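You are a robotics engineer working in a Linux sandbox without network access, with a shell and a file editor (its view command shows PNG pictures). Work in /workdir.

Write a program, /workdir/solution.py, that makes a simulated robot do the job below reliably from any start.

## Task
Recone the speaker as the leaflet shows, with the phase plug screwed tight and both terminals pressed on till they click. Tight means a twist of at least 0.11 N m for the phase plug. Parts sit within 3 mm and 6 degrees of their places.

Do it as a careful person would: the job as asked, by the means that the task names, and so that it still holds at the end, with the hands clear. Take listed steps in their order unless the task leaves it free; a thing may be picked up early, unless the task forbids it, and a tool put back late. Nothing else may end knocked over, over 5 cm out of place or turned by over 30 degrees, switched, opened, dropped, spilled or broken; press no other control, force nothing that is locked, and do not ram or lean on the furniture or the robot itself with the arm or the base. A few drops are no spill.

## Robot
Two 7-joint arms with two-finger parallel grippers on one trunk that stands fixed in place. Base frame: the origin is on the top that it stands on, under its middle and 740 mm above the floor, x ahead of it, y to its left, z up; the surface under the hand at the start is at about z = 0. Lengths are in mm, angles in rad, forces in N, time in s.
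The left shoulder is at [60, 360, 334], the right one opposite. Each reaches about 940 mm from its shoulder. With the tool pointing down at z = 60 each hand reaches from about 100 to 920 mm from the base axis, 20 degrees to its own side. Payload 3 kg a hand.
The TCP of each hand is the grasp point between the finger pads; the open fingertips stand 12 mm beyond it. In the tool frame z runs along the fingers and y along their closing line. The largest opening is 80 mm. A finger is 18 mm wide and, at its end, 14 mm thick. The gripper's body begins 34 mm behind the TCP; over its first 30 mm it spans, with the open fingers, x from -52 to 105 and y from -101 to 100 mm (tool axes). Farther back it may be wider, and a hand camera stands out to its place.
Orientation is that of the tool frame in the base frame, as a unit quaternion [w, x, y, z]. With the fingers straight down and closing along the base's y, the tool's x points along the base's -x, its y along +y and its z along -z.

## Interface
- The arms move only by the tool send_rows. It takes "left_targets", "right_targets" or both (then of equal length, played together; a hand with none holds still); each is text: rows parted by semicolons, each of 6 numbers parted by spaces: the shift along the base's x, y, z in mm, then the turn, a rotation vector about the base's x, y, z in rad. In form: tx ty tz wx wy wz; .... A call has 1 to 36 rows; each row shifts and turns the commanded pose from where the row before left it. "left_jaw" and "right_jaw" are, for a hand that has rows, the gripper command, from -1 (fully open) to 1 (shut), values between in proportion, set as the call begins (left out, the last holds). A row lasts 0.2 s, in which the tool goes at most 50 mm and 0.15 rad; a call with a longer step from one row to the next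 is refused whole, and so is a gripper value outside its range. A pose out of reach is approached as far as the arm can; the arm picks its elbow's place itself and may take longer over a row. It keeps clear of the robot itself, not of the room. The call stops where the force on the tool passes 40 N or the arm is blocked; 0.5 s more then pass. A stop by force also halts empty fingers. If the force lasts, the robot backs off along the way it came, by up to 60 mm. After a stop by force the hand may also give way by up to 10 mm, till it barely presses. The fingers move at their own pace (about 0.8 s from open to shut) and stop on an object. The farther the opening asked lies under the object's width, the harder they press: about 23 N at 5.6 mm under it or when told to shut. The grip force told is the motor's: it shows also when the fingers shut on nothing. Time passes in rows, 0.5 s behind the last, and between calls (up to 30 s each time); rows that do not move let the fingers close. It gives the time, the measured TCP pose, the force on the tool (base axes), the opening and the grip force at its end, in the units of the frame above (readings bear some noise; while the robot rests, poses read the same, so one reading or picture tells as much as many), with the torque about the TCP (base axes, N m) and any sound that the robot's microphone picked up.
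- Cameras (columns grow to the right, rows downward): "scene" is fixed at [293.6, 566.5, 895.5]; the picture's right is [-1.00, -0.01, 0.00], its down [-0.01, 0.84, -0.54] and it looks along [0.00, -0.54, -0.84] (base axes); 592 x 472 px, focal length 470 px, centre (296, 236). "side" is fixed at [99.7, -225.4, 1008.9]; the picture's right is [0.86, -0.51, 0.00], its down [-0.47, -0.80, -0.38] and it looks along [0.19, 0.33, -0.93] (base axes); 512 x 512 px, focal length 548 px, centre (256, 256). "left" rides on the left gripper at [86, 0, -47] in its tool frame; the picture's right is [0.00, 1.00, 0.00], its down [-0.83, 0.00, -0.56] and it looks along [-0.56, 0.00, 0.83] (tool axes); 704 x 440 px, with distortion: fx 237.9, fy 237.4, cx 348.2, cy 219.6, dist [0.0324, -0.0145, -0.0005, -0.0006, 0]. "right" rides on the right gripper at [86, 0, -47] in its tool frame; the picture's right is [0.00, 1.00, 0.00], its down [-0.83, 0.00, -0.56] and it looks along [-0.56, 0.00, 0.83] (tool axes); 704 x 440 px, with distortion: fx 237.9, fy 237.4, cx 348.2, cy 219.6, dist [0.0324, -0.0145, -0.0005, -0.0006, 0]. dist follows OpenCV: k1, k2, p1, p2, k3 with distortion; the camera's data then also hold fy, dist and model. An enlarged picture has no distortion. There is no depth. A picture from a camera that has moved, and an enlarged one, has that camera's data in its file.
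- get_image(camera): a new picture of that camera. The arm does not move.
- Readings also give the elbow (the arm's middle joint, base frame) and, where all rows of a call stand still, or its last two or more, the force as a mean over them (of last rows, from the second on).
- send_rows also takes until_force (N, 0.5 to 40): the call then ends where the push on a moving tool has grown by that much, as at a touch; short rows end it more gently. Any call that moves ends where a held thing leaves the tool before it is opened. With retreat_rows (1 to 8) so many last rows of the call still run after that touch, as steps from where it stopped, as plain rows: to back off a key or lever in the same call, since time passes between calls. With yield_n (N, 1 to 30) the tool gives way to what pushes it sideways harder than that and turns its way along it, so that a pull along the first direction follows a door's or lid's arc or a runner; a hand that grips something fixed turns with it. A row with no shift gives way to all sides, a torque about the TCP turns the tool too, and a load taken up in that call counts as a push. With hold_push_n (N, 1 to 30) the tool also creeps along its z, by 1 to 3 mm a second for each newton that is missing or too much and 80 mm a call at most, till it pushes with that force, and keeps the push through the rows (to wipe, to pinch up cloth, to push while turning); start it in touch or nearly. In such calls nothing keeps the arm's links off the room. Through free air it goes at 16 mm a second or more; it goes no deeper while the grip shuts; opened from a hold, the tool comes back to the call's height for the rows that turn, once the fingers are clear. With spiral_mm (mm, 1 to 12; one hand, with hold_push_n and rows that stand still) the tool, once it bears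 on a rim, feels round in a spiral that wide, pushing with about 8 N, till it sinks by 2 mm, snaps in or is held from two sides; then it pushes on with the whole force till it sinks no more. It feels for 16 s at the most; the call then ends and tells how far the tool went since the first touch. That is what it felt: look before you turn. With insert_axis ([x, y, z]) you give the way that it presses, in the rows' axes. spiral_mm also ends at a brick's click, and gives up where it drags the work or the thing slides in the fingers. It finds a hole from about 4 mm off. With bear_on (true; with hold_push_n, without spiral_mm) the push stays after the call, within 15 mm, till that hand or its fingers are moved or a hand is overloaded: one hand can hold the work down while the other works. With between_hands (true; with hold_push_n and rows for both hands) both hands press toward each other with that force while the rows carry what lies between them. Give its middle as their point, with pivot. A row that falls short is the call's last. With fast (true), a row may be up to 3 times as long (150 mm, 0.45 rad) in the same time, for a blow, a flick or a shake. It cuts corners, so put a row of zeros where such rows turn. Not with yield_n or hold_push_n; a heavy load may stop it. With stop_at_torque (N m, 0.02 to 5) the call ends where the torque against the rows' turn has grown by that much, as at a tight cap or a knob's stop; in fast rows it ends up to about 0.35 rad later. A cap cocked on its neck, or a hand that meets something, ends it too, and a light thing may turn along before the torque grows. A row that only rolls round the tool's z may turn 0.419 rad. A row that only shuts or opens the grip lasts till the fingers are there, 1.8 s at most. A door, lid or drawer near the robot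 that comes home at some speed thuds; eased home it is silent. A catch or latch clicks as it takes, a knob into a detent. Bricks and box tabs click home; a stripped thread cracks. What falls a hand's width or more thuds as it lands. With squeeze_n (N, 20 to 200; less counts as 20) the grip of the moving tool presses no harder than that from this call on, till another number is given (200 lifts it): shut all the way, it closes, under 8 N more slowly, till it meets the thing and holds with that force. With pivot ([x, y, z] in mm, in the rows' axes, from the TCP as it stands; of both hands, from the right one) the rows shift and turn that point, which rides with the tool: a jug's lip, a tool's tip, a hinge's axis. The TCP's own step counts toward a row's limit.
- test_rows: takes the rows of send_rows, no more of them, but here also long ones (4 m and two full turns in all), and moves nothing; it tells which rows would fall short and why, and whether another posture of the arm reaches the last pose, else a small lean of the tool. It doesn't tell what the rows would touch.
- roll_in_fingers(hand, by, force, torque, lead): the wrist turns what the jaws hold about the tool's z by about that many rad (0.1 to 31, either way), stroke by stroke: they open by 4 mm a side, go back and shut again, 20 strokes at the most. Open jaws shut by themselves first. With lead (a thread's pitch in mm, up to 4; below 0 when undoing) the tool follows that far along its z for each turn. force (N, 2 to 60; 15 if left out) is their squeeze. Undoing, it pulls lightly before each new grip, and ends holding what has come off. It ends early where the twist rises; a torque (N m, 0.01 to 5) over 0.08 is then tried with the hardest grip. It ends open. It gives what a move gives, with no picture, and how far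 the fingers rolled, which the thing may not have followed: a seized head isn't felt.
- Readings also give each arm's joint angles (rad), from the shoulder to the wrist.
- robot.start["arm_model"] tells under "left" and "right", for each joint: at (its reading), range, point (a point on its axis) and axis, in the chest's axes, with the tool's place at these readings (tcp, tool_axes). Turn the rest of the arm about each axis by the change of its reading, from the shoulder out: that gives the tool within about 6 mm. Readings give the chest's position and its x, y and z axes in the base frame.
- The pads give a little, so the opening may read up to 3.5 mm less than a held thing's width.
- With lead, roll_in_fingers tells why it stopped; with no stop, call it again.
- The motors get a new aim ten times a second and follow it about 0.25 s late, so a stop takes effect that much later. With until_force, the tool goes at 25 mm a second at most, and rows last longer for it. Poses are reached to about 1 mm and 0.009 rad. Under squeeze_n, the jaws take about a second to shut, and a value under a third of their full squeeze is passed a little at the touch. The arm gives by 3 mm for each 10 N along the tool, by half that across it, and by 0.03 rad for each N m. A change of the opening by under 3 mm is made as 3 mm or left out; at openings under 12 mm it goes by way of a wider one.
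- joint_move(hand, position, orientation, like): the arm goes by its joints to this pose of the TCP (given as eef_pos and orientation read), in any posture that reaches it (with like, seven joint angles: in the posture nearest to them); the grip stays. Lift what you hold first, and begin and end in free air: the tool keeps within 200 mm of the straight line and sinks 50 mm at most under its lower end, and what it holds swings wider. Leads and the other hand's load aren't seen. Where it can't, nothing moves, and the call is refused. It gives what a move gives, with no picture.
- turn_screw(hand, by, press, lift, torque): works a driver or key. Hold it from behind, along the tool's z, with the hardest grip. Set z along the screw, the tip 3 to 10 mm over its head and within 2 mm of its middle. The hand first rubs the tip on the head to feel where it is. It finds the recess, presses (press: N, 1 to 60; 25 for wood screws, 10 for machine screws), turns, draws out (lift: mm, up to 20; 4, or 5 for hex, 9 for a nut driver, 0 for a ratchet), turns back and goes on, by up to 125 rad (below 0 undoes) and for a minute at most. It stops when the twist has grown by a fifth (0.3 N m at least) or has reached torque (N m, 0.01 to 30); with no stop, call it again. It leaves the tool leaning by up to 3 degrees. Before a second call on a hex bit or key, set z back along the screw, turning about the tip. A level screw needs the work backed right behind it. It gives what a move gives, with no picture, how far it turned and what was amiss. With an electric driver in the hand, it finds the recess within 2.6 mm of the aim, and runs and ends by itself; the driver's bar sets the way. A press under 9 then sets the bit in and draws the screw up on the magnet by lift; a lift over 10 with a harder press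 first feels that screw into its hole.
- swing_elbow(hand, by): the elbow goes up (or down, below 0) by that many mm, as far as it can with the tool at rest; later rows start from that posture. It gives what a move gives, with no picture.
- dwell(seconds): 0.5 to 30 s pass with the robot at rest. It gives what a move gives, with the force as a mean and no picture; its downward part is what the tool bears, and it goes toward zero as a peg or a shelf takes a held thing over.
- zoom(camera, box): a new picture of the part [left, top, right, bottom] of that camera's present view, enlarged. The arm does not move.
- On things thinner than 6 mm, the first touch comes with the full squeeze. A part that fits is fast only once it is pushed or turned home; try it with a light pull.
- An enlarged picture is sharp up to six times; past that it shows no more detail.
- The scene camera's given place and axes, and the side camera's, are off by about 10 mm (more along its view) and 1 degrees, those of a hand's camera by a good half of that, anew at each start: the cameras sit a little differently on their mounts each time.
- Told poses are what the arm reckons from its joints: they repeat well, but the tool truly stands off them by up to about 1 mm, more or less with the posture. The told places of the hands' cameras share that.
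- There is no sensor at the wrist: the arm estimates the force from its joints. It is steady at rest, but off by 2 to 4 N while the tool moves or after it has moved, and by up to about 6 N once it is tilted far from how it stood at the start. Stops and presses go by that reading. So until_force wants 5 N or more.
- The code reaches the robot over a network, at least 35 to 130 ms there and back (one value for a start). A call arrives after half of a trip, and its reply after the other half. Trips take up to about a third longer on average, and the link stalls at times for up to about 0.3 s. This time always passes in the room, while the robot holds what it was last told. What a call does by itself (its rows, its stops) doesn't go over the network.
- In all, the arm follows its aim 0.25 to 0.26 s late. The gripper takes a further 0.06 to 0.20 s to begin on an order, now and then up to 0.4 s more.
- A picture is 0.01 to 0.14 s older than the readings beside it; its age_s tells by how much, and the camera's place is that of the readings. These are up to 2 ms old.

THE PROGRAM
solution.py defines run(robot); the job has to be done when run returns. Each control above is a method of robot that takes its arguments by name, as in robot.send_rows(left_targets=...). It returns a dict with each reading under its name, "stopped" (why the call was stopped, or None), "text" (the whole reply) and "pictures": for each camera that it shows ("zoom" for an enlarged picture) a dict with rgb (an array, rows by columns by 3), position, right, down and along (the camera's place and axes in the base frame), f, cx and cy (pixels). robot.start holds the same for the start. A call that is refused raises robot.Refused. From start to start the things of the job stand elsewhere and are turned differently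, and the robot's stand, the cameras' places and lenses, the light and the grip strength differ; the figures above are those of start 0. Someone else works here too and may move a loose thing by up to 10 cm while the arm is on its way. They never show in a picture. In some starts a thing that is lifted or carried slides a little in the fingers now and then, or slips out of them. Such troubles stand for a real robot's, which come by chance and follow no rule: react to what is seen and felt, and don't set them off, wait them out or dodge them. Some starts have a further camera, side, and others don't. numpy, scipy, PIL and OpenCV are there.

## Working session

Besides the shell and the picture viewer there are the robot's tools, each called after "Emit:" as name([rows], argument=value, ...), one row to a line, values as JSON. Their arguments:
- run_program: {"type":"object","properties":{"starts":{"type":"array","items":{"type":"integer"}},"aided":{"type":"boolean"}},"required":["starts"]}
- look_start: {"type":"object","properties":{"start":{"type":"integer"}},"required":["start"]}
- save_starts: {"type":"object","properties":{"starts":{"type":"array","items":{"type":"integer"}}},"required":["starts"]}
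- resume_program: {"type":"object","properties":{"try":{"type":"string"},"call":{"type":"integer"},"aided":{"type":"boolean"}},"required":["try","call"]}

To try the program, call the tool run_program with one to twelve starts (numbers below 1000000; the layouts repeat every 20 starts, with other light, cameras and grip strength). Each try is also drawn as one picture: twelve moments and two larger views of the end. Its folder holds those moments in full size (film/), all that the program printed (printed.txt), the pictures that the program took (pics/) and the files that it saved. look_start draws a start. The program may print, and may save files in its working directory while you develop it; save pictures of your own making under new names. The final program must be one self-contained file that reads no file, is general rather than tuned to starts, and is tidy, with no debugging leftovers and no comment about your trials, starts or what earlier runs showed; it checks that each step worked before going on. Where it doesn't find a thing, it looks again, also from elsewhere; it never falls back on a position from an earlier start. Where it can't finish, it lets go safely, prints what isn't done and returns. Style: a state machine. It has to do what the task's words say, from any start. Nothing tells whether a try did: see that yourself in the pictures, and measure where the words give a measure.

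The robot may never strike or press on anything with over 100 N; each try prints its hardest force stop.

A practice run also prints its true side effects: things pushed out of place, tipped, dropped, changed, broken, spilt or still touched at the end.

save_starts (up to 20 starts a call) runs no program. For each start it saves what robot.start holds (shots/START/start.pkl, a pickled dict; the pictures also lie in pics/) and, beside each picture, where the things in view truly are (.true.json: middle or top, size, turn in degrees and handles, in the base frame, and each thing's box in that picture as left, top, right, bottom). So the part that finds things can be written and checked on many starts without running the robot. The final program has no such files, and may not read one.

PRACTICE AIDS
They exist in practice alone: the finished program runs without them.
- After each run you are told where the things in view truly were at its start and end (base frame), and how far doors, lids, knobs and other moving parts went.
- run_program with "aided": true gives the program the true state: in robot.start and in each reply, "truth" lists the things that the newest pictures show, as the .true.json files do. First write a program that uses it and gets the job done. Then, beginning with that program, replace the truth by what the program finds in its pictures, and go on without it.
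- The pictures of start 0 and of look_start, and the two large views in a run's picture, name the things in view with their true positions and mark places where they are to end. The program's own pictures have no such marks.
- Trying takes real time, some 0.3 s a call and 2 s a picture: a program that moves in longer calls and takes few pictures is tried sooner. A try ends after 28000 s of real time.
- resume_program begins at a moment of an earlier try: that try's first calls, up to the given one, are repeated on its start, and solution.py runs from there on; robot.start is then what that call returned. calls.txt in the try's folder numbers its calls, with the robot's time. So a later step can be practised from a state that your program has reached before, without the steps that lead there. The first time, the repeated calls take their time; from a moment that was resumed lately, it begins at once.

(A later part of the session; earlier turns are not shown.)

```bash
cd /workdir && cat src/e_arm.py src/d_world.py
```

```text
# ---------------------------------------------------------------------------------------------
# The arms
# ---------------------------------------------------------------------------------------------

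MOST_ROWS = 36
FINGERTIP, PAD_HALF_WIDTH = 12.0, 9.0
HAND_BODY = np.vstack([
    Box((-18, -102, -110), (18, 102, -34)).surface(8),
    Box((-52, -16, -81), (-30, 16, -45)).surface(6),
    Box((-11.5, -13, -24), (11.5, 13, 0), shift(84.5, 0, -56.5) @ turn(y=-34 * DEG)).surface(6),
    Lathe([(0, -109), (45, -109), (48, -290), (0, -290)]).surface(14)])
BALL = np.array([ray / length(ray) for ray in np.array(list(itertools.product((-1, 0, 1), repeat=3))) if ray.any()])


def finger_boxes(narrow, wide):
    """The space, in the tool's frame, that the fingers take up between two openings."""
    return [box for side in (1, -1) for box in (
        Box((-PAD_HALF_WIDTH, side * narrow / 2, -12), (PAD_HALF_WIDTH, side * (wide / 2 + 14), FINGERTIP)),
        Box((-10, side * (narrow / 2 + 2), -36), (10, side * (wide / 2 + 26), -12)))]


@cache
def finger_points(narrow, wide):
    return np.vstack([box.surface(4) for box in finger_boxes(narrow, wide)])


class Arm:
    """One arm: its kinematics, its moves and its camera. `readings` is shared and holds the latest reply."""

    def __init__(self, robot, side, readings, park):
        self.robot, self.side, self.readings, self.park = robot, side, readings, park
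        model = readings["arm_model"][side]
        chest = shift(*readings["chest position"])
        self.zero, self.limits = np.array(model["at"]), np.array(model["range"]) + (0.08, -0.08)
        self.pivots, self.axes = apply(chest, model["point"]), np.array(model["axis"], float)
        self.axes /= length(self.axes)[:, None]
        self.tool = chest @ shift(*model["tcp"])
        self.tool[:3, :3] = np.transpose(model["tool_axes"])
        self.shoulder = self.pivots[0]
        self.aim = self.pose
        self.camera = Camera()
        self.lens = readings["pictures"][side]
        self.eye = invert(self.pose) @ camera_pose(self.lens)

    def read(self, name):
        return self.readings[f"{self.side}_{name}"]

    @property
    def pose(self):
        return shift(*self.read("eef_pos")) @ from_quaternion(*self.read("orientation"))

    @property
    def joints(self):
        return np.array(self.read("joint angles"), float)

    @property
    def parked(self):
        return length((self.pose - self.park)[:3, 3]) < 10

    def distance_to(self, point):
        return length((point - self.shoulder)[:2])

    def chain(self, joints):
        """The tool's pose, and a point and the direction of each joint's axis."""
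        pose, pivots, axes = np.eye(4), [], []
        for pivot, axis, angle in zip(self.pivots, self.axes, joints - self.zero):
            pivots.append(apply(pose, pivot))
            axes.append(pose[:3, :3] @ axis)
            pose = pose @ turn(*axis * angle)
            pose[:3, 3] = pivots[-1] - pose[:3, :3] @ pivot
        return pose @ self.tool, np.array(pivots), np.array(axes)

    def solve(self, pose, joints=None):
        """Joint angles for a pose, with the elbow up and as little twisted as may be; None if out of reach."""
        if joints is None:
            sign, bearing = np.sign(self.axes[0, 2]), heading_of(pose[:3, 3] - self.shoulder)
            roll, middle = sign * (bearing - heading_of(pose[:3, 1]) + 90 * DEG), self.limits[6].mean()
            joints = np.array([sign * bearing, 0.4, 0, 2.2, 0, 1.3, middle + math.remainder(roll - middle, 2 * math.pi)])
        weights = np.array([1, 1, 0.2, 1, 1, 1, 1])
        for _ in range(25):
            tool, pivots, axes = self.chain(joints)
            error = difference(tool, pose) / (300, 300, 300, 1, 1, 1)
            if abs(error).max() < 1e-3:
                return joints
            slopes = np.c_[np.cross(axes, tool[:3, 3] - pivots) / 300, axes].T * weights
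            step = weights * (slopes.T @ np.linalg.solve(slopes @ slopes.T + 1e-3 * np.eye(6), error))
            joints = np.clip(joints + step / max(1, abs(step).max() / 0.5), *self.limits.T)
        return None

    def links(self, joints):
        """Points on the elbow, the forearm and the wrist."""
        _, pivots, axes = self.chain(joints)
        elbow, wrist = pivots[3], pivots[5]
        centres = [elbow + side * 55 * axes[3] for side in (1, -1)]
        centres += [elbow + share * (wrist - elbow) + side * 65 * axes[5] for share in (0.5, 0.75, 1) for side in (1, 0, -1)]
        return (np.array(centres)[:, None] + 58 * BALL).reshape(-1, 3)

    def call(self, control, **arguments):
        reply = getattr(self.robot, control)(**arguments)
        self.readings.update(reply)
        return reply

    def steps(self, poses, pace, turn_pace=0.13):
        """Rows that lead from the commanded pose through the poses, `pace` mm a row at the most."""
        rows = []
        for step in map(difference, [self.aim, *poses], poses):
            count = int(max(length(step[:3]) / pace, length(step[3:]) / turn_pace)) + 1
            rows += [step / count] * count
        return rows

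    def targets(self, rows):
        return {f"{self.side}_targets": "; ".join(" ".join(f"{value:.5f}" for value in row) for row in rows)}

    def can_follow(self, legs):
        """Whether the robot finds the way through these lists of poses in reach and clear of itself."""
        poses = [pose for leg in legs for pose in leg[::-(len(leg) // 24 + 1)][::-1]]
        rows = self.steps(poses, math.inf, math.inf)
        try:
            return "every row is in reach" in self.robot.test_rows(**self.targets(rows))["text"]
        except self.robot.Refused:
            return False

    def move(self, *poses, pace=40, **options):
        """Go through the poses, and tell whether the tool got to the last one unhindered."""
        goal, rows = poses[-1], self.steps(poses, pace)
        way = (goal - self.aim)[:3, 3]
        for first in range(0, len(rows), MOST_ROWS):
            reply = self.call("send_rows", **self.targets(rows[first:first + MOST_ROWS]), **options)
            if "as much as was asked" in reply["text"]:
                self.aim = shift(*way * ((self.pose - goal)[:3, 3] @ way) / (way @ way)) @ goal
                return False
            if reply["stopped"]:
                break
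        arrived = not reply["stopped"] and length((self.pose - goal)[:3, 3]) < 12
        self.aim = goal if arrived else self.pose
        return arrived

    def rise(self, height, **options):
        return self.move(raised(self.aim, height), **options)

    def settle(self, goal):
        """Go to the goal in free air, and take out what the measured pose is off by."""
        arrived = self.move(goal, pace=10, until_force=10)
        error = difference(self.pose, goal)
        if arrived and 0.25 < length(error[:3]) + 60 * length(error[3:]) < 5:
            self.move(shift(*error[:3]) @ turned(self.aim, error[3:]))
        return arrived

    def feel_in(self):
        """Bear down lightly and feel round till what is held sinks in."""
        self.call("send_rows", **self.targets([np.zeros(6)] * 3), hold_push_n=8, spiral_mm=3, insert_axis=[0, 0, -1])
        self.aim = self.pose

    def unwind(self):
        """Go to the parking pose by the joints, in the plainest posture."""
        try:
            self.call("joint_move", hand=self.side, position=self.park[:3, 3].tolist(),
                      orientation=to_quaternion(self.park), like=self.solve(self.park).tolist())
        except self.robot.Refused:
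            pass
        self.aim = self.pose

    def grip(self, opening):
        if abs(opening - self.read("opening")) > 2:
            self.call("send_rows", **self.targets([np.zeros(6)]), **{f"{self.side}_jaw": 1 - opening / 40})

    def look(self, point=None, size=None):
        """A picture that is `size` high at the point, or else of the camera's whole view."""
        frame = np.array(np.shape(self.lens["rgb"])[1::-1])
        centre = half = frame / 2
        if point is not None:
            seen = apply(invert(self.pose @ self.eye @ self.camera.mount), point)
            scale = self.lens["f"] / max(seen[2], 1)
            half = half * np.clip(size * scale / frame[1], 1 / 6, 1)
            centre = np.clip(seen[:2] * scale + (self.lens["cx"], self.lens["cy"]), half, frame - half)
        reply = self.call("zoom", camera=self.side, box=np.r_[centre - half, centre + half].astype(int).tolist())
        opening = self.read("opening")
        fingers = Thing(Model("fingers", finger_boxes(opening - 1, opening + 3)), self.pose)
        return Picture(reply["pictures"]["zoom"], self.camera, fingers)


# ---------------------------------------------------------------------------------------------
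# What is known of the bench
# ---------------------------------------------------------------------------------------------

BENCH = (-20, -520), (680, 660)


class World:
    def __init__(self):
        self.things = list(FIXTURES)
        self.seated = {}

    def all(self, model):
        return [thing for thing in self.things if thing.model is model]

    def loose(self, model):
        return [thing for thing in self.all(model) if thing not in self.seated.values()]

    def others(self, *things):
        return [thing for thing in self.things if thing not in things]

    @property
    def speaker(self):
        """The basket and the parts that are seated in it."""
        return [*self.all(BASKET), *self.seated.values()]

    def place(self, seat):
        """Where a part is to end. The spider and the cone are centred on the coil as it stands."""
        pose = self.speaker[0].pose @ seat.pose
        if seat.model in (SPIDER, CONE):
            pose[:2, 3] = self.all(COIL)[0].pose[:2, 3]
        return pose

    def floor(self, points):
        """The height of the bench or the tray under each point."""
        height = np.zeros(np.shape(points)[:-1])
        for tray in (thing for model in TRAYS for thing in self.all(model)):
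            within = abs(apply(invert(tray.pose), points)[..., :2]) < tray.model.surface[:, :2].max(0)
            height = np.where(within.all(-1), TRAY_FLOOR, height)
        return height

    def search(self, picture, models, others, area=BENCH):
        """The things of these models, apart from the others, that the picture shows resting in the area."""
        def is_free(thing, taken):
            return thing.model in TRAYS or not any(thing.overlaps(t) for t in taken if t.model not in TRAYS)

        found = []
        for model in models:
            places = grid(*area, model.margin)
            places[..., 2] = self.floor(places) * (model not in TRAYS)
            for poses in propose(picture, model, places):
                guesses = (Thing(model, pose) for pose in itertools.islice(poses, 40))
                for guess in itertools.islice((t for t in guesses if is_free(t, others)), 5 + model.stock):
                    found.append(refined(picture, guess, others, 12 if model is BASKET else 1.5 * model.margin))
        chosen = []
        for thing in sorted(found, key=lambda t: -t.quality):
            if thing.quality > SEEN_WELL and is_free(thing, others + chosen):
                chosen.append(thing)
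        return chosen

    def update(self, picture, models):
        """Follow the loose things that the picture should show, and look for those that are missing."""
        missed = []
        for thing in (thing for model in models for thing in self.loose(model)):
            others = self.others(thing)
            if picture.shows(thing.points, others).mean() > 0.6:
                trial = refined(picture, thing, others, 5)
                if trial.quality > max(SEEN_WELL, 0.7 * thing.quality):
                    thing.become(trial)
                else:
                    missed.append(thing)
        wanted = [m for m in models if len(self.all(m)) < m.stock or any(thing.model is m for thing in missed)]
        for new in self.search(picture, wanted, self.others(*missed)):
            stale = [thing for thing in missed if thing.model is new.model]
            if len(self.all(new.model)) < new.model.stock and not any(map(new.overlaps, stale)):
                self.things.append(new)
            elif stale:
                thing = min(stale, key=lambda t: length(t.middle - new.middle))
                thing.become(new)
                missed.remove(thing)

    def complete(self, picture, models):
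        """Look for those of the models that have not been found yet."""
        for model in models:
            if not self.all(model):
                self.update(picture, [model])

    def sits(self, picture, part, seat):
        """Correct a part's pose from a picture, and tell whether it sits in its place."""
        others, place = self.others(part), self.place(seat)
        level, leaning = Thing(part.model, part.pose), Thing(part.model, part.pose)
        fit([picture], [level], others, 3, [2, 2, 0.3, 0, 0, 0.03])
        fit([picture], [leaning], others, 6, [3, 3, 4, 0.08, 0.08, 0.08])
        part.become(leaning if leaning.quality > level.quality + 0.05 else level)
        turned_by = length(difference(place, part.pose)[3:]) if part.model.yaws else lean(place, part.pose)
        return part.quality > SEEN_WELL and length(part.middle - Thing(part.model, place).middle) < 2.5 and turned_by < 5 * DEG

    def pin_down(self, picture, thing):
        """Find how a thing rests from a close picture, and tell whether it is there."""
        others = self.others(thing)
        level = self.search(picture, [thing.model], others, (thing.middle - 40, thing.middle + 40))[:1]
        leaning = [refined(picture, guess, others, 6, leaning=True) for guess in (thing, *level)]
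        best = max(level + leaning, key=lambda t: t.quality + 0.12 * (t in level))
        if best.quality > SEEN_WELL:
            thing.become(right_way_round(picture, best, others) if thing.model.rolls else best)
        return best.quality > SEEN_WELL

    def follow_speaker(self, picture, *held):
        """Correct the speaker's pose from a picture, looking for it anew if need be, and tell whether it is seen."""
        speaker = self.speaker
        others = [*self.others(*speaker), *held]
        before = speaker[0].pose

        def guesses():
            yield before
            yield from (basket.pose for basket in self.search(picture, [BASKET], []))

        for pose in guesses():
            trial = [Thing(thing.model, pose @ invert(before) @ thing.pose) for thing in speaker]
            if fit([picture], trial, others, 4, [3, 3, 0.3, 0, 0, 0.01]) > SEEN_WELL:
                for thing, fitted in zip(speaker, trial):
                    thing.become(fitted)
                return True
        return False

    def add_cloth(self, picture):
        """Enter any large reddish patch outside the trays as a block to keep clear of."""
        places = grid(*BENCH, 4) + (0, 0, 30)
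        mask = (sample(picture.redness, picture.project(places)) > 0.25) & (self.floor(places) == 0)
        points = places[cv2.morphologyEx(mask.astype(np.uint8), cv2.MORPH_OPEN, np.ones((11, 11), np.uint8)) > 0]
        if len(points):
            low, high = points.min(0), points.max(0)
            half = (high - low) / 2 + 10
            block = Box((-half[0], -half[1], 0), (half[0], half[1], 70), drawn=False)
            self.things.append(Thing(Model("cloth", [block]), shift(*(low + high)[:2] / 2)))


class Relief:
    """The height of everything on the bench, as a map; the edge of the map stands for the room's walls."""
    CELL, LOW, HIGH = 1.5, np.array([-250, -515]), np.array([672, 590])

    def __init__(self, world, *without):
        self.heights = world.floor(grid(self.LOW, self.HIGH, self.CELL)).astype(np.float32)
        self.heights[[0, -1]] = self.heights[:, [0, -1]] = np.inf
        self.last = np.array(self.heights.shape[::-1]) - 1
        self.widened = {}
        for thing in world.others(*without):
            points = apply(thing.pose, thing.model.surface)
            np.maximum.at(self.heights, self.cells(points), points[:, 2].astype(np.float32))

    def cells(self, points):
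        cells = np.clip(np.rint((points[..., :2] - self.LOW) / self.CELL).astype(int), 0, self.last)
        return cells[..., 1], cells[..., 0]

    def clears(self, points, margin, gap=None):
        """Whether the points keep the margin from everything beside them, and the gap from what is under them."""
        if margin not in self.widened:
            size = 2 * round(margin / self.CELL) + 1
            self.widened[margin] = cv2.dilate(self.heights, cv2.getStructuringElement(cv2.MORPH_ELLIPSE, (size, size)))
        return bool((points[:, 2] - (margin if gap is None else gap) >= self.widened[margin][self.cells(points)]).all())
```

```bash
cd /workdir && cat src/a_geometry.py src/b_models.py
```

```text
"""Recone a loudspeaker with a two-armed robot.

Everything is found with the hand cameras: a search by colour proposes poses, and a fit of the
thing's edges makes them exact. A state machine (class Job) then takes the leaflet's steps in
order: find the part, pick it, stand it up if it lies, seat it, fasten it, and check it.

Lengths are in mm and angles in rad. A pose is a 4 x 4 matrix, in the base frame unless said otherwise.
"""
import itertools
import math
from collections import Counter
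from dataclasses import dataclass, field, replace
from functools import cache, cached_property

import cv2
import numpy as np

DEG = math.pi / 180


# ---------------------------------------------------------------------------------------------
# Poses
# ---------------------------------------------------------------------------------------------

def shift(x=0.0, y=0.0, z=0.0):
    pose = np.eye(4)
    pose[:3, 3] = x, y, z
    return pose


def turn(x=0.0, y=0.0, z=0.0):
    """The pose that turns by a rotation vector."""
    pose = np.eye(4)
    pose[:3, :3] = cv2.Rodrigues(np.array([x, y, z], float))[0]
    return pose


def nudge(step):
    """The pose made of a shift and a rotation vector."""
    return shift(*step[:3]) @ turn(*step[3:])


def turned(pose, vector):
    """The pose turned about its own origin by a rotation vector in base axes."""
    return shift(*pose[:3, 3]) @ turn(*vector) @ shift(*-pose[:3, 3]) @ pose


def raised(pose, height):
    return shift(z=height) @ pose


def invert(pose):
    return np.linalg.inv(pose)


def apply(pose, points):
    return np.asarray(points, float) @ pose[:3, :3].T + pose[:3, 3]


def difference(start, end):
    """The shift and the rotation vector, in base axes, that lead from one pose to another."""
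    rotation = cv2.Rodrigues(end[:3, :3] @ start[:3, :3].T)[0].ravel()
    return np.r_[end[:3, 3] - start[:3, 3], rotation]


def length(vectors):
    return np.linalg.norm(vectors, axis=-1)


def lean(pose, other=np.eye(4)):
    """The angle between the z axes of two poses."""
    return math.acos(np.clip(pose[:3, 2] @ other[:3, 2], -1, 1))


def angles(count, span=2 * math.pi):
    return np.arange(count) * span / count


def heading_of(vector):
    return math.atan2(vector[1], vector[0])


def grid(low, high, spacing):
    """Points (x, y, 0) that fill a rectangle, in rows of equal y."""
    x, y = np.meshgrid(np.arange(low[0], high[0], spacing), np.arange(low[1], high[1], spacing))
    return np.dstack([x, y, 0.0 * x])


def from_quaternion(w, x, y, z):
    size = math.hypot(x, y, z)
    return turn(*np.array([x, y, z]) * 2 * math.atan2(size, w) / max(size, 1e-12))


def to_quaternion(pose):
    vector = difference(np.eye(4), pose)[3:]
    angle = length(vector)
    return [math.cos(angle / 2)] + (vector * math.sin(angle / 2) / max(angle, 1e-12)).tolist()


def pointing(heading=0.0, tilt=0.0):
    """The tool pointing down with its camera behind it; a tilt leans the wrist along the heading."""
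    return turn(z=heading) @ turn(y=tilt) @ np.diag([-1.0, 1.0, -1.0, 1.0])


# ---------------------------------------------------------------------------------------------
# Shapes. Each tells its surface points, the edges seen from an eye, and what it hides.
# ---------------------------------------------------------------------------------------------

class Box:
    def __init__(self, low, high, at=np.eye(4), drawn=True):
        self.low, self.high = np.minimum(low, high).astype(float), np.maximum(low, high).astype(float)
        self.at, self.back, self.drawn = at, invert(at), drawn

    def _ticks(self, axis, spacing):
        count = int((self.high[axis] - self.low[axis]) / spacing) + 2
        return np.linspace(self.low[axis], self.high[axis], count)

    def surface(self, spacing):
        faces = []
        for axis in range(3):
            ticks = [self._ticks(i, math.inf if i == axis else spacing) for i in range(3)]
            faces.append(np.stack(np.meshgrid(*ticks), -1).reshape(-1, 3))
        return apply(self.at, np.vstack(faces))

    def edges(self, eye, spacing):
        points, tangents = [np.empty((0, 3))], [np.empty((0, 3))]
        for axis in range(3):
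            if self.drawn and self.high[axis] - self.low[axis] > 2.5:
                ticks = [self._ticks(i, spacing if i == axis else math.inf) for i in range(3)]
                ticks[axis] = (ticks[axis][1:] + ticks[axis][:-1]) / 2
                points.append(np.stack(np.meshgrid(*ticks), -1).reshape(-1, 3))
                tangents.append(np.tile(self.at[:3, axis], (len(points[-1]), 1)))
        return apply(self.at, np.vstack(points)), np.vstack(tangents)

    def hides(self, points, eye):
        points = apply(self.back, points)
        rays = apply(self.back, eye) - points + 1e-9
        near, far = (self.low + 0.05 - points) / rays, (self.high - 0.05 - points) / rays
        enter, leave = np.minimum(near, far).max(1), np.maximum(near, far).min(1)
        return (leave > np.maximum(enter, 1 / length(rays))) & (enter < 1)


class Lathe:
    """A profile of (radius, height) pairs swept about z, by `span` to either side of x.

    `rings` are the circles that show as edges; `outlined` adds the silhouette of the walls.
    """

    def __init__(self, profile, rings=(), at=np.eye(4), span=math.pi, outlined=False):
        self.profile, self.rings = np.array(profile, float), rings
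        self.at, self.back, self.span, self.outlined = at, invert(at), span, outlined
        self.along = np.diff(self.profile, axis=0)
        self.normal = self.along[:, ::-1] * [1, -1] / length(self.along)[:, None]
        self.level = (self.normal * self.profile[:-1]).sum(1)

    def _sections(self, spacing):
        """Points along the profile, with the number of the segment that each lies on."""
        counts = (length(self.along) / spacing).astype(int) + 1
        segment = np.repeat(np.arange(len(counts)), counts)
        share = np.concatenate([(np.arange(n) + 0.5) / n for n in counts])
        return self.profile[segment] + share[:, None] * self.along[segment], segment

    def _ring(self, radius, height, spacing):
        count = max(12, int(2 * self.span * radius / spacing))
        angle = ((np.arange(count) + 0.5) / count * 2 - 1) * self.span
        cos, sin = np.cos(angle), np.sin(angle)
        return np.c_[radius * cos, radius * sin, np.full(count, height)], np.c_[-sin, cos, 0 * cos]

    def surface(self, spacing):
        sections = np.vstack([self._sections(spacing)[0], self.profile])
        return apply(self.at, np.vstack([self._ring(r, z, spacing)[0] for r, z in sections]))

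    def edges(self, eye, spacing):
        found = [(np.empty((0, 3)), np.empty((0, 3)))] + [self._ring(r, z, spacing) for r, z in self.rings]
        if self.outlined:
            eye = apply(self.back, eye)
            sections, segment = self._sections(spacing)
            outward, upward = self.normal[segment].T
            cos = (self.level[segment] - upward * eye[2]) / (outward * math.hypot(*eye[:2]) + 1e-9)
            for side in (1, -1):
                angle = heading_of(eye) + side * np.arccos(np.clip(cos, -1, 1))
                radial = np.c_[np.cos(angle), np.sin(angle)]
                points = np.c_[radial * sections[:, :1], sections[:, 1]]
                tangents = np.cross(np.c_[radial * outward[:, None], upward], eye - points)
                found.append((points[abs(cos) < 1], (tangents / length(tangents)[:, None])[abs(cos) < 1]))
        points, tangents = map(np.vstack, zip(*found))
        return apply(self.at, points), tangents @ self.at[:3, :3].T

    def hides(self, points, eye):
        points = apply(self.back, points)
        rays = apply(self.back, eye) - points
        reach = length(rays)[:, None]
        (x, y, z), (dx, dy, dz) = points.T[:, :, None], (rays / reach).T[:, :, None]
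        outward, upward = self.normal.T
        start, rate = self.level - upward * z, -upward * dz
        a = outward ** 2 * (dx * dx + dy * dy) - rate ** 2 + 1e-14
        b = outward ** 2 * (x * dx + y * dy) - start * rate
        c = outward ** 2 * (x * x + y * y) - start ** 2
        root = np.sqrt(np.maximum(b * b - a * c, 0))
        hidden = np.zeros(len(points), bool)
        for t in ((-b - root) / a, (-b + root) / a):
            radius = np.hypot(x + t * dx, y + t * dy)
            dr, dh = radius - self.profile[:-1, 0], z + t * dz - self.profile[:-1, 1]
            share = (dr * self.along[:, 0] + dh * self.along[:, 1]) / (self.along ** 2).sum(1)
            hit = (t > 1.5) & (t < reach) & (abs(share - 0.5) <= 0.5) & (abs(dr * outward + dh * upward) < 1e-3)
            hidden |= (hit & (x + t * dx >= radius * math.cos(self.span))).any(1)
        return hidden


# ---------------------------------------------------------------------------------------------
# The things of the job. A part's origin is at its foot and its z axis points up when it is seated.
# ---------------------------------------------------------------------------------------------

@dataclass(frozen=True)
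class Grip:
    """How a part is taken from above: the tool's height over its foot, the fingers' openings, and how far
    the part stands ahead of the pads' middle."""
    height: float
    width: float
    approach: float
    release: float
    ahead: float = 0.0


@dataclass(eq=False)
class Model:
    """A kind of thing. `marks` are its coloured patches as (colour, shapes); by default it is all of one colour."""
    name: str
    shapes: list
    colour: str = None
    margin: float = 3.0
    yaws: float = 0.0
    stock: int = 1
    grip: Grip = None
    rolls: bool = False
    roughness: float = 0.25
    marks: list = None

    def __post_init__(self):
        self.marks = self.marks or [(self.colour, self.shapes)]
        self.surface = np.vstack([shape.surface(1.5) for shape in self.shapes])
        self.sparse = self.surface[::len(self.surface) // 600 + 1]
        self.height = self.surface[:, 2].max()
        self.radius = length(self.surface[:, :2]).max()
        self.reach = length(self.surface - (0, 0, self.height / 2)).max()

    @cached_property
    def rests(self):
        """The ways in which it rests on a flat top: (pose, the range of turns that look different, probes)."""
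        rests = [(np.eye(4), self.yaws)]
        if self.rolls:
            rests.append((shift(-self.height / 2, 0, self.radius) @ turn(y=90 * DEG), 360 * DEG))
        return [(pose, yaws, [self._probes(shapes, pose) for _, shapes in self.marks]) for pose, yaws in rests]

    def _probes(self, shapes, pose):
        """Points just inside and just outside of the shapes' outline, seen from above."""
        points = apply(pose, np.vstack([shape.surface(1.0) for shape in shapes]))
        corner = points[:, :2].min(0) - 5
        cells = np.rint((points[:, :2] - corner) * 2).astype(int)
        mask = np.zeros(cells.max(0)[::-1] + 10, np.uint8)
        mask[cells[:, 1], cells[:, 0]] = 1
        mask = cv2.morphologyEx(mask, cv2.MORPH_CLOSE, np.ones((4, 4), np.uint8))
        outline = max(cv2.findContours(mask, cv2.RETR_EXTERNAL, cv2.CHAIN_APPROX_NONE)[0], key=len)[:, 0] / 2
        chosen = np.linspace(0, len(outline), 32, endpoint=False).astype(int)
        inward = (np.roll(outline, -5, 0) - np.roll(outline, 5, 0))[chosen, ::-1] * [1, -1]
        inward = np.c_[inward / length(inward)[:, None], np.zeros(len(chosen))]
        rim = np.array([(*xy, points[length(points[:, :2] - xy) < 2.5, 2].mean()) for xy in outline[chosen] + corner])
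        return np.array([rim + self.margin * inward, rim - self.margin * inward])


@dataclass(eq=False)
class Thing:
    model: Model
    pose: np.ndarray
    quality: float = 0.0

    @property
    def middle(self):
        return apply(self.pose, (0, 0, self.model.height / 2))

    @property
    def points(self):
        return apply(self.pose, self.model.sparse)

    def become(self, other):
        self.pose, self.quality = other.pose, other.quality

    def flipped(self):
        """The same thing with its ends swapped."""
        return Thing(self.model, self.pose @ shift(z=self.model.height) @ turn(x=math.pi), self.quality)

    def overlaps(self, other):
        """Whether the two stand on much the same patch of the bench."""
        hulls = [cv2.convexHull(thing.points[:, :2].astype(np.float32)) for thing in (self, other)]
        return cv2.intersectConvexConvex(*hulls)[0] > 0.4 * min(map(cv2.contourArea, hulls))

    def hides(self, points, eye):
        rays = points - eye
        near = length(np.cross(self.middle - eye, rays)) < length(rays) * self.model.reach
        if near.any():
            back = invert(self.pose)
            points, eye = apply(back, points[near]), apply(back, eye)
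            near[near] = np.any([shape.hides(points, eye) for shape in self.model.shapes], axis=0)
        return near


def tray_model(colour, half_x, half_y):
    shapes, corner = [], 12.0
    for quarter, (far, wide) in enumerate([(half_x, half_y), (half_y, half_x)] * 2):
        at, half = turn(z=quarter * 90 * DEG), wide - corner
        shapes.append(Lathe([(2, -half), (2, half)], at=at @ shift(far - 2, 0, 11) @ turn(x=90 * DEG), outlined=True))
        shapes.append(Lathe([(corner, 0), (corner, 13), (corner - 4, 13), (corner - 4, 0)], span=45 * DEG,
                            at=at @ shift(far - corner, half) @ turn(z=45 * DEG)))
    top = Box((-half_x, -half_y, 11), (half_x, half_y, 11))
    return Model(colour + " tray", shapes, margin=8, yaws=180 * DEG, marks=[(colour, [top])])


def terminal_model(name, colour):
    body = Lathe([(0, 0), (7.5, 0), (7.5, 20), (0, 20)], [(7.2, 0), (7.2, 20)], outlined=True)
    return Model(name, [body], colour, grip=Grip(20, 15, 30, 24, ahead=3), rolls=True, roughness=0.45)


TRAY_FLOOR = 5.0
GASKET_RADIUS, GASKET_SPAN = 82.5, 0.745
BLACK_PIN, RED_PIN = shift(-111, 20, 34.2), shift(-111, -20, 34.2)

BOARD = Box((-124, -36, 31), (-97, 36, 34.2))
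BASKET = Model("basket", [
    Lathe([(91, 77.2), (91, 85.5), (89.5, 85.5), (89, 80.2), (74, 80.2), (74, 77.2), (91, 77.2)],
          [(91, 77.2), (91, 85.5), (89.6, 85.5), (74, 80.2), (74, 77.2)]),
    Lathe([(49, 0), (49, 43.6), (40, 43.6), (40, 33.6), (20, 33.6), (20, 12), (14.3, 12), (14.3, 47.6), (12.5, 49.6),
           (3, 49.6), (3, 59.6), (0, 59.6)], [(49, 43.6), (40, 43.6), (40, 33.6), (20, 33.6), (14.3, 47.6), (12.5, 49.6)]),
    *[Lathe([(2, 0), (2, 7), (0, 10.3)], [(11.5, 0), (4, 0)], at=pin) for pin in (BLACK_PIN, RED_PIN)],
    BOARD], yaws=360 * DEG, marks=[("red", [Lathe([(0, 0), (11.5, 0)], at=RED_PIN)]), ("cream", [BOARD])])
LEAFLET = Model("leaflet", [Box((0, -210, 0), (3, 210, 326), turn(y=36 * DEG))], margin=10, yaws=60 * DEG,
                marks=[("paper", [Box((0, -210, 0), (1, 210, 90), turn(y=36 * DEG))])])
TRAYS = [tray_model("cream", 125, 125), tray_model("green", 125, 120)]
PEG = Model("peg", [Lathe([(12, 0), (12, 12), (0, 12)], [(12, 0), (12, 12)], outlined=True)], "warm")

COIL = Model("voice coil", [Lathe([(14.9, 0), (16.7, 0), (16.7, 50), (14.9, 50), (14.9, 0)],
                                  [(16.7, 0), (16.7, 50), (14.9, 50)], outlined=True)],
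             "warm", 2.5, grip=Grip(47, 32, 56, 42), rolls=True)
SPIDER = Model("spider", [Lathe([(17.3, 0), (46, 0), (46, 1), (20.4, 1), (20.4, 11.3), (17.3, 11.3), (17.3, 0)],
                                [(46, 0), (46, 1), (20.4, 11.3), (17.3, 11.3), (17.3, 0)])],
               "warm", 4, grip=Grip(17.5, 40, 60, 50))
SURROUND = Lathe([(66, 25.6), (71.5, 29), (77, 25.2), (84.5, 25.2)], [(66, 25.6), (84.5, 25.1)])
CONE = Model("cone", [Lathe([(17.3, 0), (40, 15), (66, 25.6)]), SURROUND,
                      Lathe([(17.3, 4), (24.8, 27.6), (23.4, 27.9)], [(24.8, 27.6), (23.4, 27.9)])],
             margin=6, grip=Grip(33.5, 48, 64, 58), marks=[("dark", [SURROUND])])
GASKET = Model("gasket", [
    Lathe([(77, 0), (88, 0), (88, 12), (77, 12), (77, 0)], [(77, 0), (88, 0), (88, 12), (77, 12)],
          at=shift(-GASKET_RADIUS), span=GASKET_SPAN),
    *[Box((77, 0, 0), (88, -0.3 * end, 12), shift(-GASKET_RADIUS) @ turn(z=end * GASKET_SPAN)) for end in (1, -1)],
], "warm", yaws=360 * DEG, stock=4, grip=Grip(18.5, 10.5, 27, 19))
DOME = [(13 * math.cos(angle), 47 + 16 * math.sin(angle)) for angle in np.linspace(0, 90 * DEG, 13)]
PLUG = Model("phase plug", [Lathe([(0, 0), (13, 0), *DOME], [(13, 0)], outlined=True)], "warm",
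             grip=Grip(50, 25, 46, 39), rolls=True)
BLACK, RED = terminal_model("black terminal", "dark"), terminal_model("red terminal", "red")
PARTS = [COIL, SPIDER, CONE, GASKET, PLUG, BLACK, RED]

MAST = Model("mast", [Box((-60, -32, 0), (34, 32, 70), drawn=False), Box((-60, -25, 0), (5, 25, 700), drawn=False),
                      Lathe([(45, 0), (45, 20), (0, 20)])])
ARM_BASE = Model("arm base", [Lathe([(95, 0), (95, 420), (0, 420)])])
FIXTURES = [Thing(MAST, shift()), Thing(ARM_BASE, shift(60, 360)), Thing(ARM_BASE, shift(60, -360))]


@dataclass(frozen=True, eq=False)
class Seat:
    """A part's place in the basket. It may first touch `entry` above it, and is screwed or pressed down `rest`."""
    model: Model
    pose: np.ndarray
    entry: float
    rest: float = 0.0


STEPS = [
    [Seat(COIL, shift(z=12), 48)],
    [Seat(SPIDER, shift(z=43.7), 19)],
    [Seat(CONE, shift(z=56.4), 6)],
    [Seat(GASKET, turn(z=angle) @ shift(GASKET_RADIUS - 0.3, 0, 82), 5) for angle in angles(4)],
    [Seat(PLUG, shift(z=49.6), 35, rest=4.5)],
    [Seat(BLACK, BLACK_PIN, 11, rest=1), Seat(RED, RED_PIN, 11, rest=1)],
]
```

```bash
cd /workdir && cat src/c_vision.py
```

```text
# ---------------------------------------------------------------------------------------------
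# Vision
# ---------------------------------------------------------------------------------------------

SEEN_WELL = 0.4
HOLE_SHADE = 0.12


def ramp(values, low, high):
    return np.clip((values - low) / (high - low), 0, 1)


def sample(image, pixels):
    """The image's values at these pixels, zero outside."""
    flat = pixels.reshape(-1, 2).astype(np.float32)
    rows = np.resize(flat, (len(flat) // 1024 + 1, 1024, 2))
    values = cv2.remap(image, rows, None, cv2.INTER_LINEAR)
    return values.reshape(-1, *image.shape[2:])[:len(flat)].reshape(pixels.shape[:-1] + image.shape[2:])


def camera_pose(data):
    left, _, right = np.linalg.svd(np.array([data["right"], data["down"], data["along"]]).T)
    pose = shift(*data["position"])
    pose[:3, :3] = left @ right
    return pose


@dataclass
class Camera:
    """What is learned about a hand camera: its true pose in the told one, and its colour cast."""
    mount: np.ndarray = field(default_factory=lambda: np.eye(4))
    cast: np.ndarray = None
    calibrated: bool = False


class Picture:
    def __init__(self, data, camera, fingers):
        self.camera, self.fingers = camera, fingers
        self.told = camera_pose(data)
        self.focal, self.centre = data["f"], np.array([data["cx"], data["cy"]]) - 0.5
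        self.rgb = rgb = np.asarray(data["rgb"], np.float32)
        self.size = np.array(rgb.shape[1::-1])
        lab = cv2.GaussianBlur(cv2.cvtColor(rgb / 255, cv2.COLOR_RGB2Lab), (0, 0), 0.9)
        self.slopes = [cv2.Scharr(lab, -1, 1 - axis, axis, scale=1 / 32) for axis in (0, 1)]
        self.grain = 0.3 + 2.5 * float(np.median(length(self.slopes[0])))
        red, green, blue = np.log(cv2.GaussianBlur(rgb, (0, 0), 0.8) + 8).transpose(2, 0, 1)
        chroma = np.array([red - green, (red + green) / 2 - blue])
        if camera.cast is None:
            camera.cast = np.median(chroma, axis=(1, 2), keepdims=True)
        self.redness, self.warmth = chroma - camera.cast
        self.light = (red + green + blue) / 3
        self.colours = {}

    @property
    def pose(self):
        return self.told @ self.camera.mount

    @property
    def eye(self):
        return self.pose[:3, 3]

    def colour(self, name):
        """How well each pixel matches a colour, from 0 to 1."""
        if name not in self.colours:
            self.colours[name] = self._match(name).astype(np.float32)
        return self.colours[name]

    def _match(self, name):
        if name == "warm":
            return ramp(self.warmth, 0.35, 0.55) * ramp(self.redness, 1.3, 1.1)
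        if name == "red":
            return ramp(self.redness - 0.5 * self.warmth, 0.3, 0.6)
        if name == "green":
            return ramp(self.redness, -0.08, -0.2)
        if name == "cream":
            return ramp(self.warmth, 0.1, 0.18) * ramp(self.redness, -0.08, 0.0)
        if name == "paper":
            return ramp(self.redness, 0.01, 0.04) * ramp(self.warmth, 0.0, 0.03)
        shade = ramp(self.light - np.percentile(self.light, 70), -0.4, -0.8)
        return shade * ramp(self.warmth, 0.5, 0.3) * ramp(abs(self.redness), 0.3, 0.15)

    def pixels(self, seen):
        """The pixels of points given in the camera's frame."""
        return seen[..., :2] * (self.focal / np.maximum(seen[..., 2:], 1)) + self.centre

    def project(self, points):
        return self.pixels(apply(invert(self.pose), points))

    def inside(self, pixels):
        return (abs(pixels - self.size / 2) < self.size / 2 - 4).all(-1)

    def shows(self, points, things):
        """Which of the points are in the picture and hidden neither by the things nor by the fingers."""
        shown = self.inside(self.project(points))
        for thing in (*things, self.fingers):
            shown[shown] = ~thing.hides(points[shown], self.eye)
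        return shown


class Edges:
    """A picture's edges near the expected outline of some things: a few candidates for each outline point."""

    def __init__(self, picture, things, others, reach):
        self.picture = picture
        found = []
        for thing in things:
            eye = apply(invert(thing.pose), picture.eye)
            for shape in thing.model.shapes:
                points, tangents = shape.edges(eye, 0.6 + thing.model.radius / 30)
                found.append((apply(thing.pose, points), tangents @ thing.pose[:3, :3].T))
        points, tangents = map(np.vstack, zip(*found))
        shown = picture.shows(points, [*things, *others])
        self.share = shown.sum() / (np.sum(~np.any([t.hides(points, picture.eye) for t in things], axis=0)) + 1)
        self.points = points = points[shown]
        self.pixels = picture.project(points)
        along = picture.project(points + 0.05 * tangents[shown]) - self.pixels
        along /= length(along)[:, None] + 1e-12
        self.normals = along[:, ::-1] * [1, -1]
        self.scale = picture.focal / np.maximum(apply(invert(picture.pose), points)[:, 2], 1)
        self.blur = np.hypot(things[0].model.roughness, 0.55 / self.scale)

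        width = int(min(reach * np.median(np.r_[self.scale, 1]), 40)) + 4
        offsets = np.arange(-width, width + 0.1, 0.5)
        across = self.pixels[:, None] + self.normals[:, None] * offsets[:, None]
        dx, dy = (sample(slope, across) for slope in picture.slopes)
        steep = length(dx * self.normals[:, None, :1] + dy * self.normals[:, None, 1:])
        askew = length(dx * along[:, None, :1] + dy * along[:, None, 1:])
        before, here, after = steep[:, :-2], steep[:, 1:-1], steep[:, 2:]
        peaks = (here > before) & (here >= after) & (askew[:, 1:-1] < 0.6 * here)
        strength = peaks * here ** 2 / (here ** 2 + picture.grain ** 2)
        offsets = offsets[1:-1] + 0.25 * (before - after) / np.minimum(before - 2 * here + after, -1e-6)
        best = np.argsort(-peaks.astype(float) * here * np.exp(-(offsets / width) ** 2), axis=1)[:, :5]
        self.offsets = np.take_along_axis(offsets, best, 1) / self.scale[:, None]
        self.strength = np.take_along_axis(strength, best, 1)

    def moved(self, motion, mount):
        """How far, in mm across itself, the outline goes when the things and the camera's mount move."""
        seen = apply(invert(self.picture.pose @ mount) @ motion, self.points)
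        return ((self.picture.pixels(seen) - self.pixels) * self.normals).sum(1) / self.scale


def fit(pictures, things, others, reach, slack, axes=np.eye(4), mount_slack=None):
    """Move the things, as one body, till their outlines lie on the pictures' edges.

    `slack` is how far they are expected to be off along and about `axes`; with `mount_slack` the
    camera's mount is corrected too. Returns how well the visible outline is matched, from 0 to 1;
    the first thing's quality is that, lessened if little of the outline is visible.
    """
    slack = np.r_[slack, mount_slack or []] + 1e-6
    total = np.zeros(len(slack))
    units = np.diag(np.resize([1e-2] * 3 + [1e-4] * 3, len(slack)))

    def motions(step):
        frame = axes.copy()
        frame[:3, 3] = things[0].middle
        return frame @ nudge(step[:6]) @ invert(frame), nudge(step[6:]) if mount_slack else np.eye(4)

    for window in (reach, reach / 2, reach / 5, 0):
        edges = [Edges(picture, things, others, window) for picture in pictures]
        offsets, strength, blur = (np.concatenate([getattr(e, name) for e in edges])
                                   for name in ("offsets", "strength", "blur"))
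        if len(blur) < 12:
            things[0].quality = 0.0
            return 0.0
        slopes = np.stack([np.concatenate([e.moved(*motions(unit)) for e in edges]) / unit.sum() for unit in units], 1)
        step = np.zeros(len(slack))
        for width in np.linspace(0.6, 0.25, 8) * window:
            misses = offsets - (slopes @ step)[:, None]
            match = strength * np.exp(-0.5 * misses ** 2 / (blur ** 2 + width ** 2)[:, None])
            weights = match / (match.sum(1, keepdims=True) + 0.2) * (40 * len(edges) / len(blur) / blur ** 2)[:, None]
            normal = slopes.T @ (slopes * weights.sum(1)[:, None]) + np.diag(slack ** -2.0)
            step = np.linalg.solve(normal, slopes.T @ (weights * offsets).sum(1) - total / slack ** 2)
        total += step
        motion, mount = motions(step)
        for thing in things:
            thing.pose = motion @ thing.pose
        pictures[0].camera.mount = pictures[0].camera.mount @ mount
    things[0].quality = match.max(1).mean() * min(1.0, 2.5 * max(e.share for e in edges))
    return match.max(1).mean()


def propose(picture, model, places):
    """For each way of resting, the poses at which the picture shows the model's colours, the likeliest first."""
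    back = invert(picture.pose)
    colours = [picture.colour(name) for name, _ in model.marks]

    def shade(colour, seen, probes, yaw):
        offsets = (probes @ (back @ turn(z=yaw))[:3, :3].T).astype(np.float32)
        return sample(colour, picture.pixels(seen[:, None] + offsets))

    def best_first(rest, span, probes):
        inner = probes[0][0]
        centre = (inner.min(0) + inner.max(0)) * (0.5, 0.5, 0)
        probes, radii = [pairs - centre for pairs in probes], length((inner - centre)[:, :2])
        tinted = sample(colours[0], picture.project(places + (0, 0, inner[:, 2].mean()))) > 0.5
        size = 2 * int(radii.min() / model.margin) + 3
        near = places[cv2.dilate(tinted.astype(np.uint8), np.ones((size, size), np.uint8)) > 0]
        seen = apply(back, near).astype(np.float32)
        widest = max(length(pairs[0, :, :2]).max() for pairs in probes)
        yaws = angles(int(span * widest / model.margin / 2) + 12 if span else 1, span) - span / 2
        scores = np.zeros((len(yaws), len(near)))
        for row, yaw in zip(scores, yaws):
            likely = shade(colours[0], seen, probes[0][0, ::7], yaw).mean(1) > 0.35
            for colour, (inside, outside) in zip(colours, probes):
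                contrast = shade(colour, seen[likely], inside, yaw) * (1.25 - shade(colour, seen[likely], outside, yaw))
                row[likely] += contrast.mean(1) / len(colours)
        while scores.size and scores.max() > 0.3:
            yaw, place = np.unravel_index(scores.argmax(), scores.shape)
            yield shift(*near[place]) @ turn(z=yaws[yaw]) @ shift(*-centre) @ rest
            scores[np.ix_(np.cos(yaws - yaws[yaw]) > 0.7, length(near - near[place]) < 4 * model.margin)] = 0

    return [best_first(*rest) for rest in model.rests]


def tint(picture, thing, others):
    """The share of the thing's first mark that has its colour in the picture."""
    colour, shapes = thing.model.marks[0]
    points = apply(thing.pose, np.vstack([shape.surface(thing.model.radius / 8) for shape in shapes]))
    pixels = picture.project(points[picture.shows(points, others)])
    return sample(picture.colour(colour), pixels).sum() / max(len(pixels), 1)


def refined(picture, thing, others, reach, leaning=False):
    """A copy of the thing, fitted to the picture. A part's quality tells how well its colour matches, too."""
    thing = Thing(thing.model, thing.pose)
    sink, tilt = (6, 0.2) if leaning else (0.2 if picture.camera.calibrated else 8, 0)
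    fit([picture], [thing], others, reach, [10, 10, sink, tilt, tilt, 0.2])
    if thing.model not in (BASKET, LEAFLET, *TRAYS):
        thing.quality *= min(1.0, tint(picture, thing, others) / 0.7)
    return thing


def fitted_in_hand(picture, thing, others, tool):
    """A copy of a held thing, fitted to the picture: as the fingers took it, or else as it has slid in them."""
    firm, slid = Thing(thing.model, thing.pose), Thing(thing.model, thing.pose)
    fit([picture], [firm], others, 3, [2, 0.5, 0.2, 0.005, 0.02, 0.03], tool)
    fit([picture], [slid], others, 8, [5, 0.5, 5, 0.01, 0.2, 0.03], tool)
    return slid if slid.quality > firm.quality + 0.05 else firm


def right_way_round(picture, thing, others):
    """The cylinder, or its flipped self, by what marks its foot: the flat end, the winding or the hole."""
    def mean(image, radius, height):
        points = apply(thing.pose, Lathe([(radius, height), (radius + 0.01, height)]).surface(0.5))
        points = points[picture.shows(points, [thing, *others])]
        return np.median(sample(image, picture.project(points))) if len(points) > 3 else np.nan

    height = thing.model.height
    if thing.model is PLUG:
        return max(thing, refined(picture, thing.flipped(), others, 3), key=lambda t: t.quality)
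    if thing.model is COIL:
        wrong = mean(picture.redness, 16.7, height - 8) - mean(picture.redness, 16.7, 8) > 0.05
    else:
        foot, top = (mean(picture.light, 5, z) - mean(picture.light, 1, z) for z in (0, height))
        wrong = foot < HOLE_SHADE or top > HOLE_SHADE
    return thing.flipped() if wrong else thing
```

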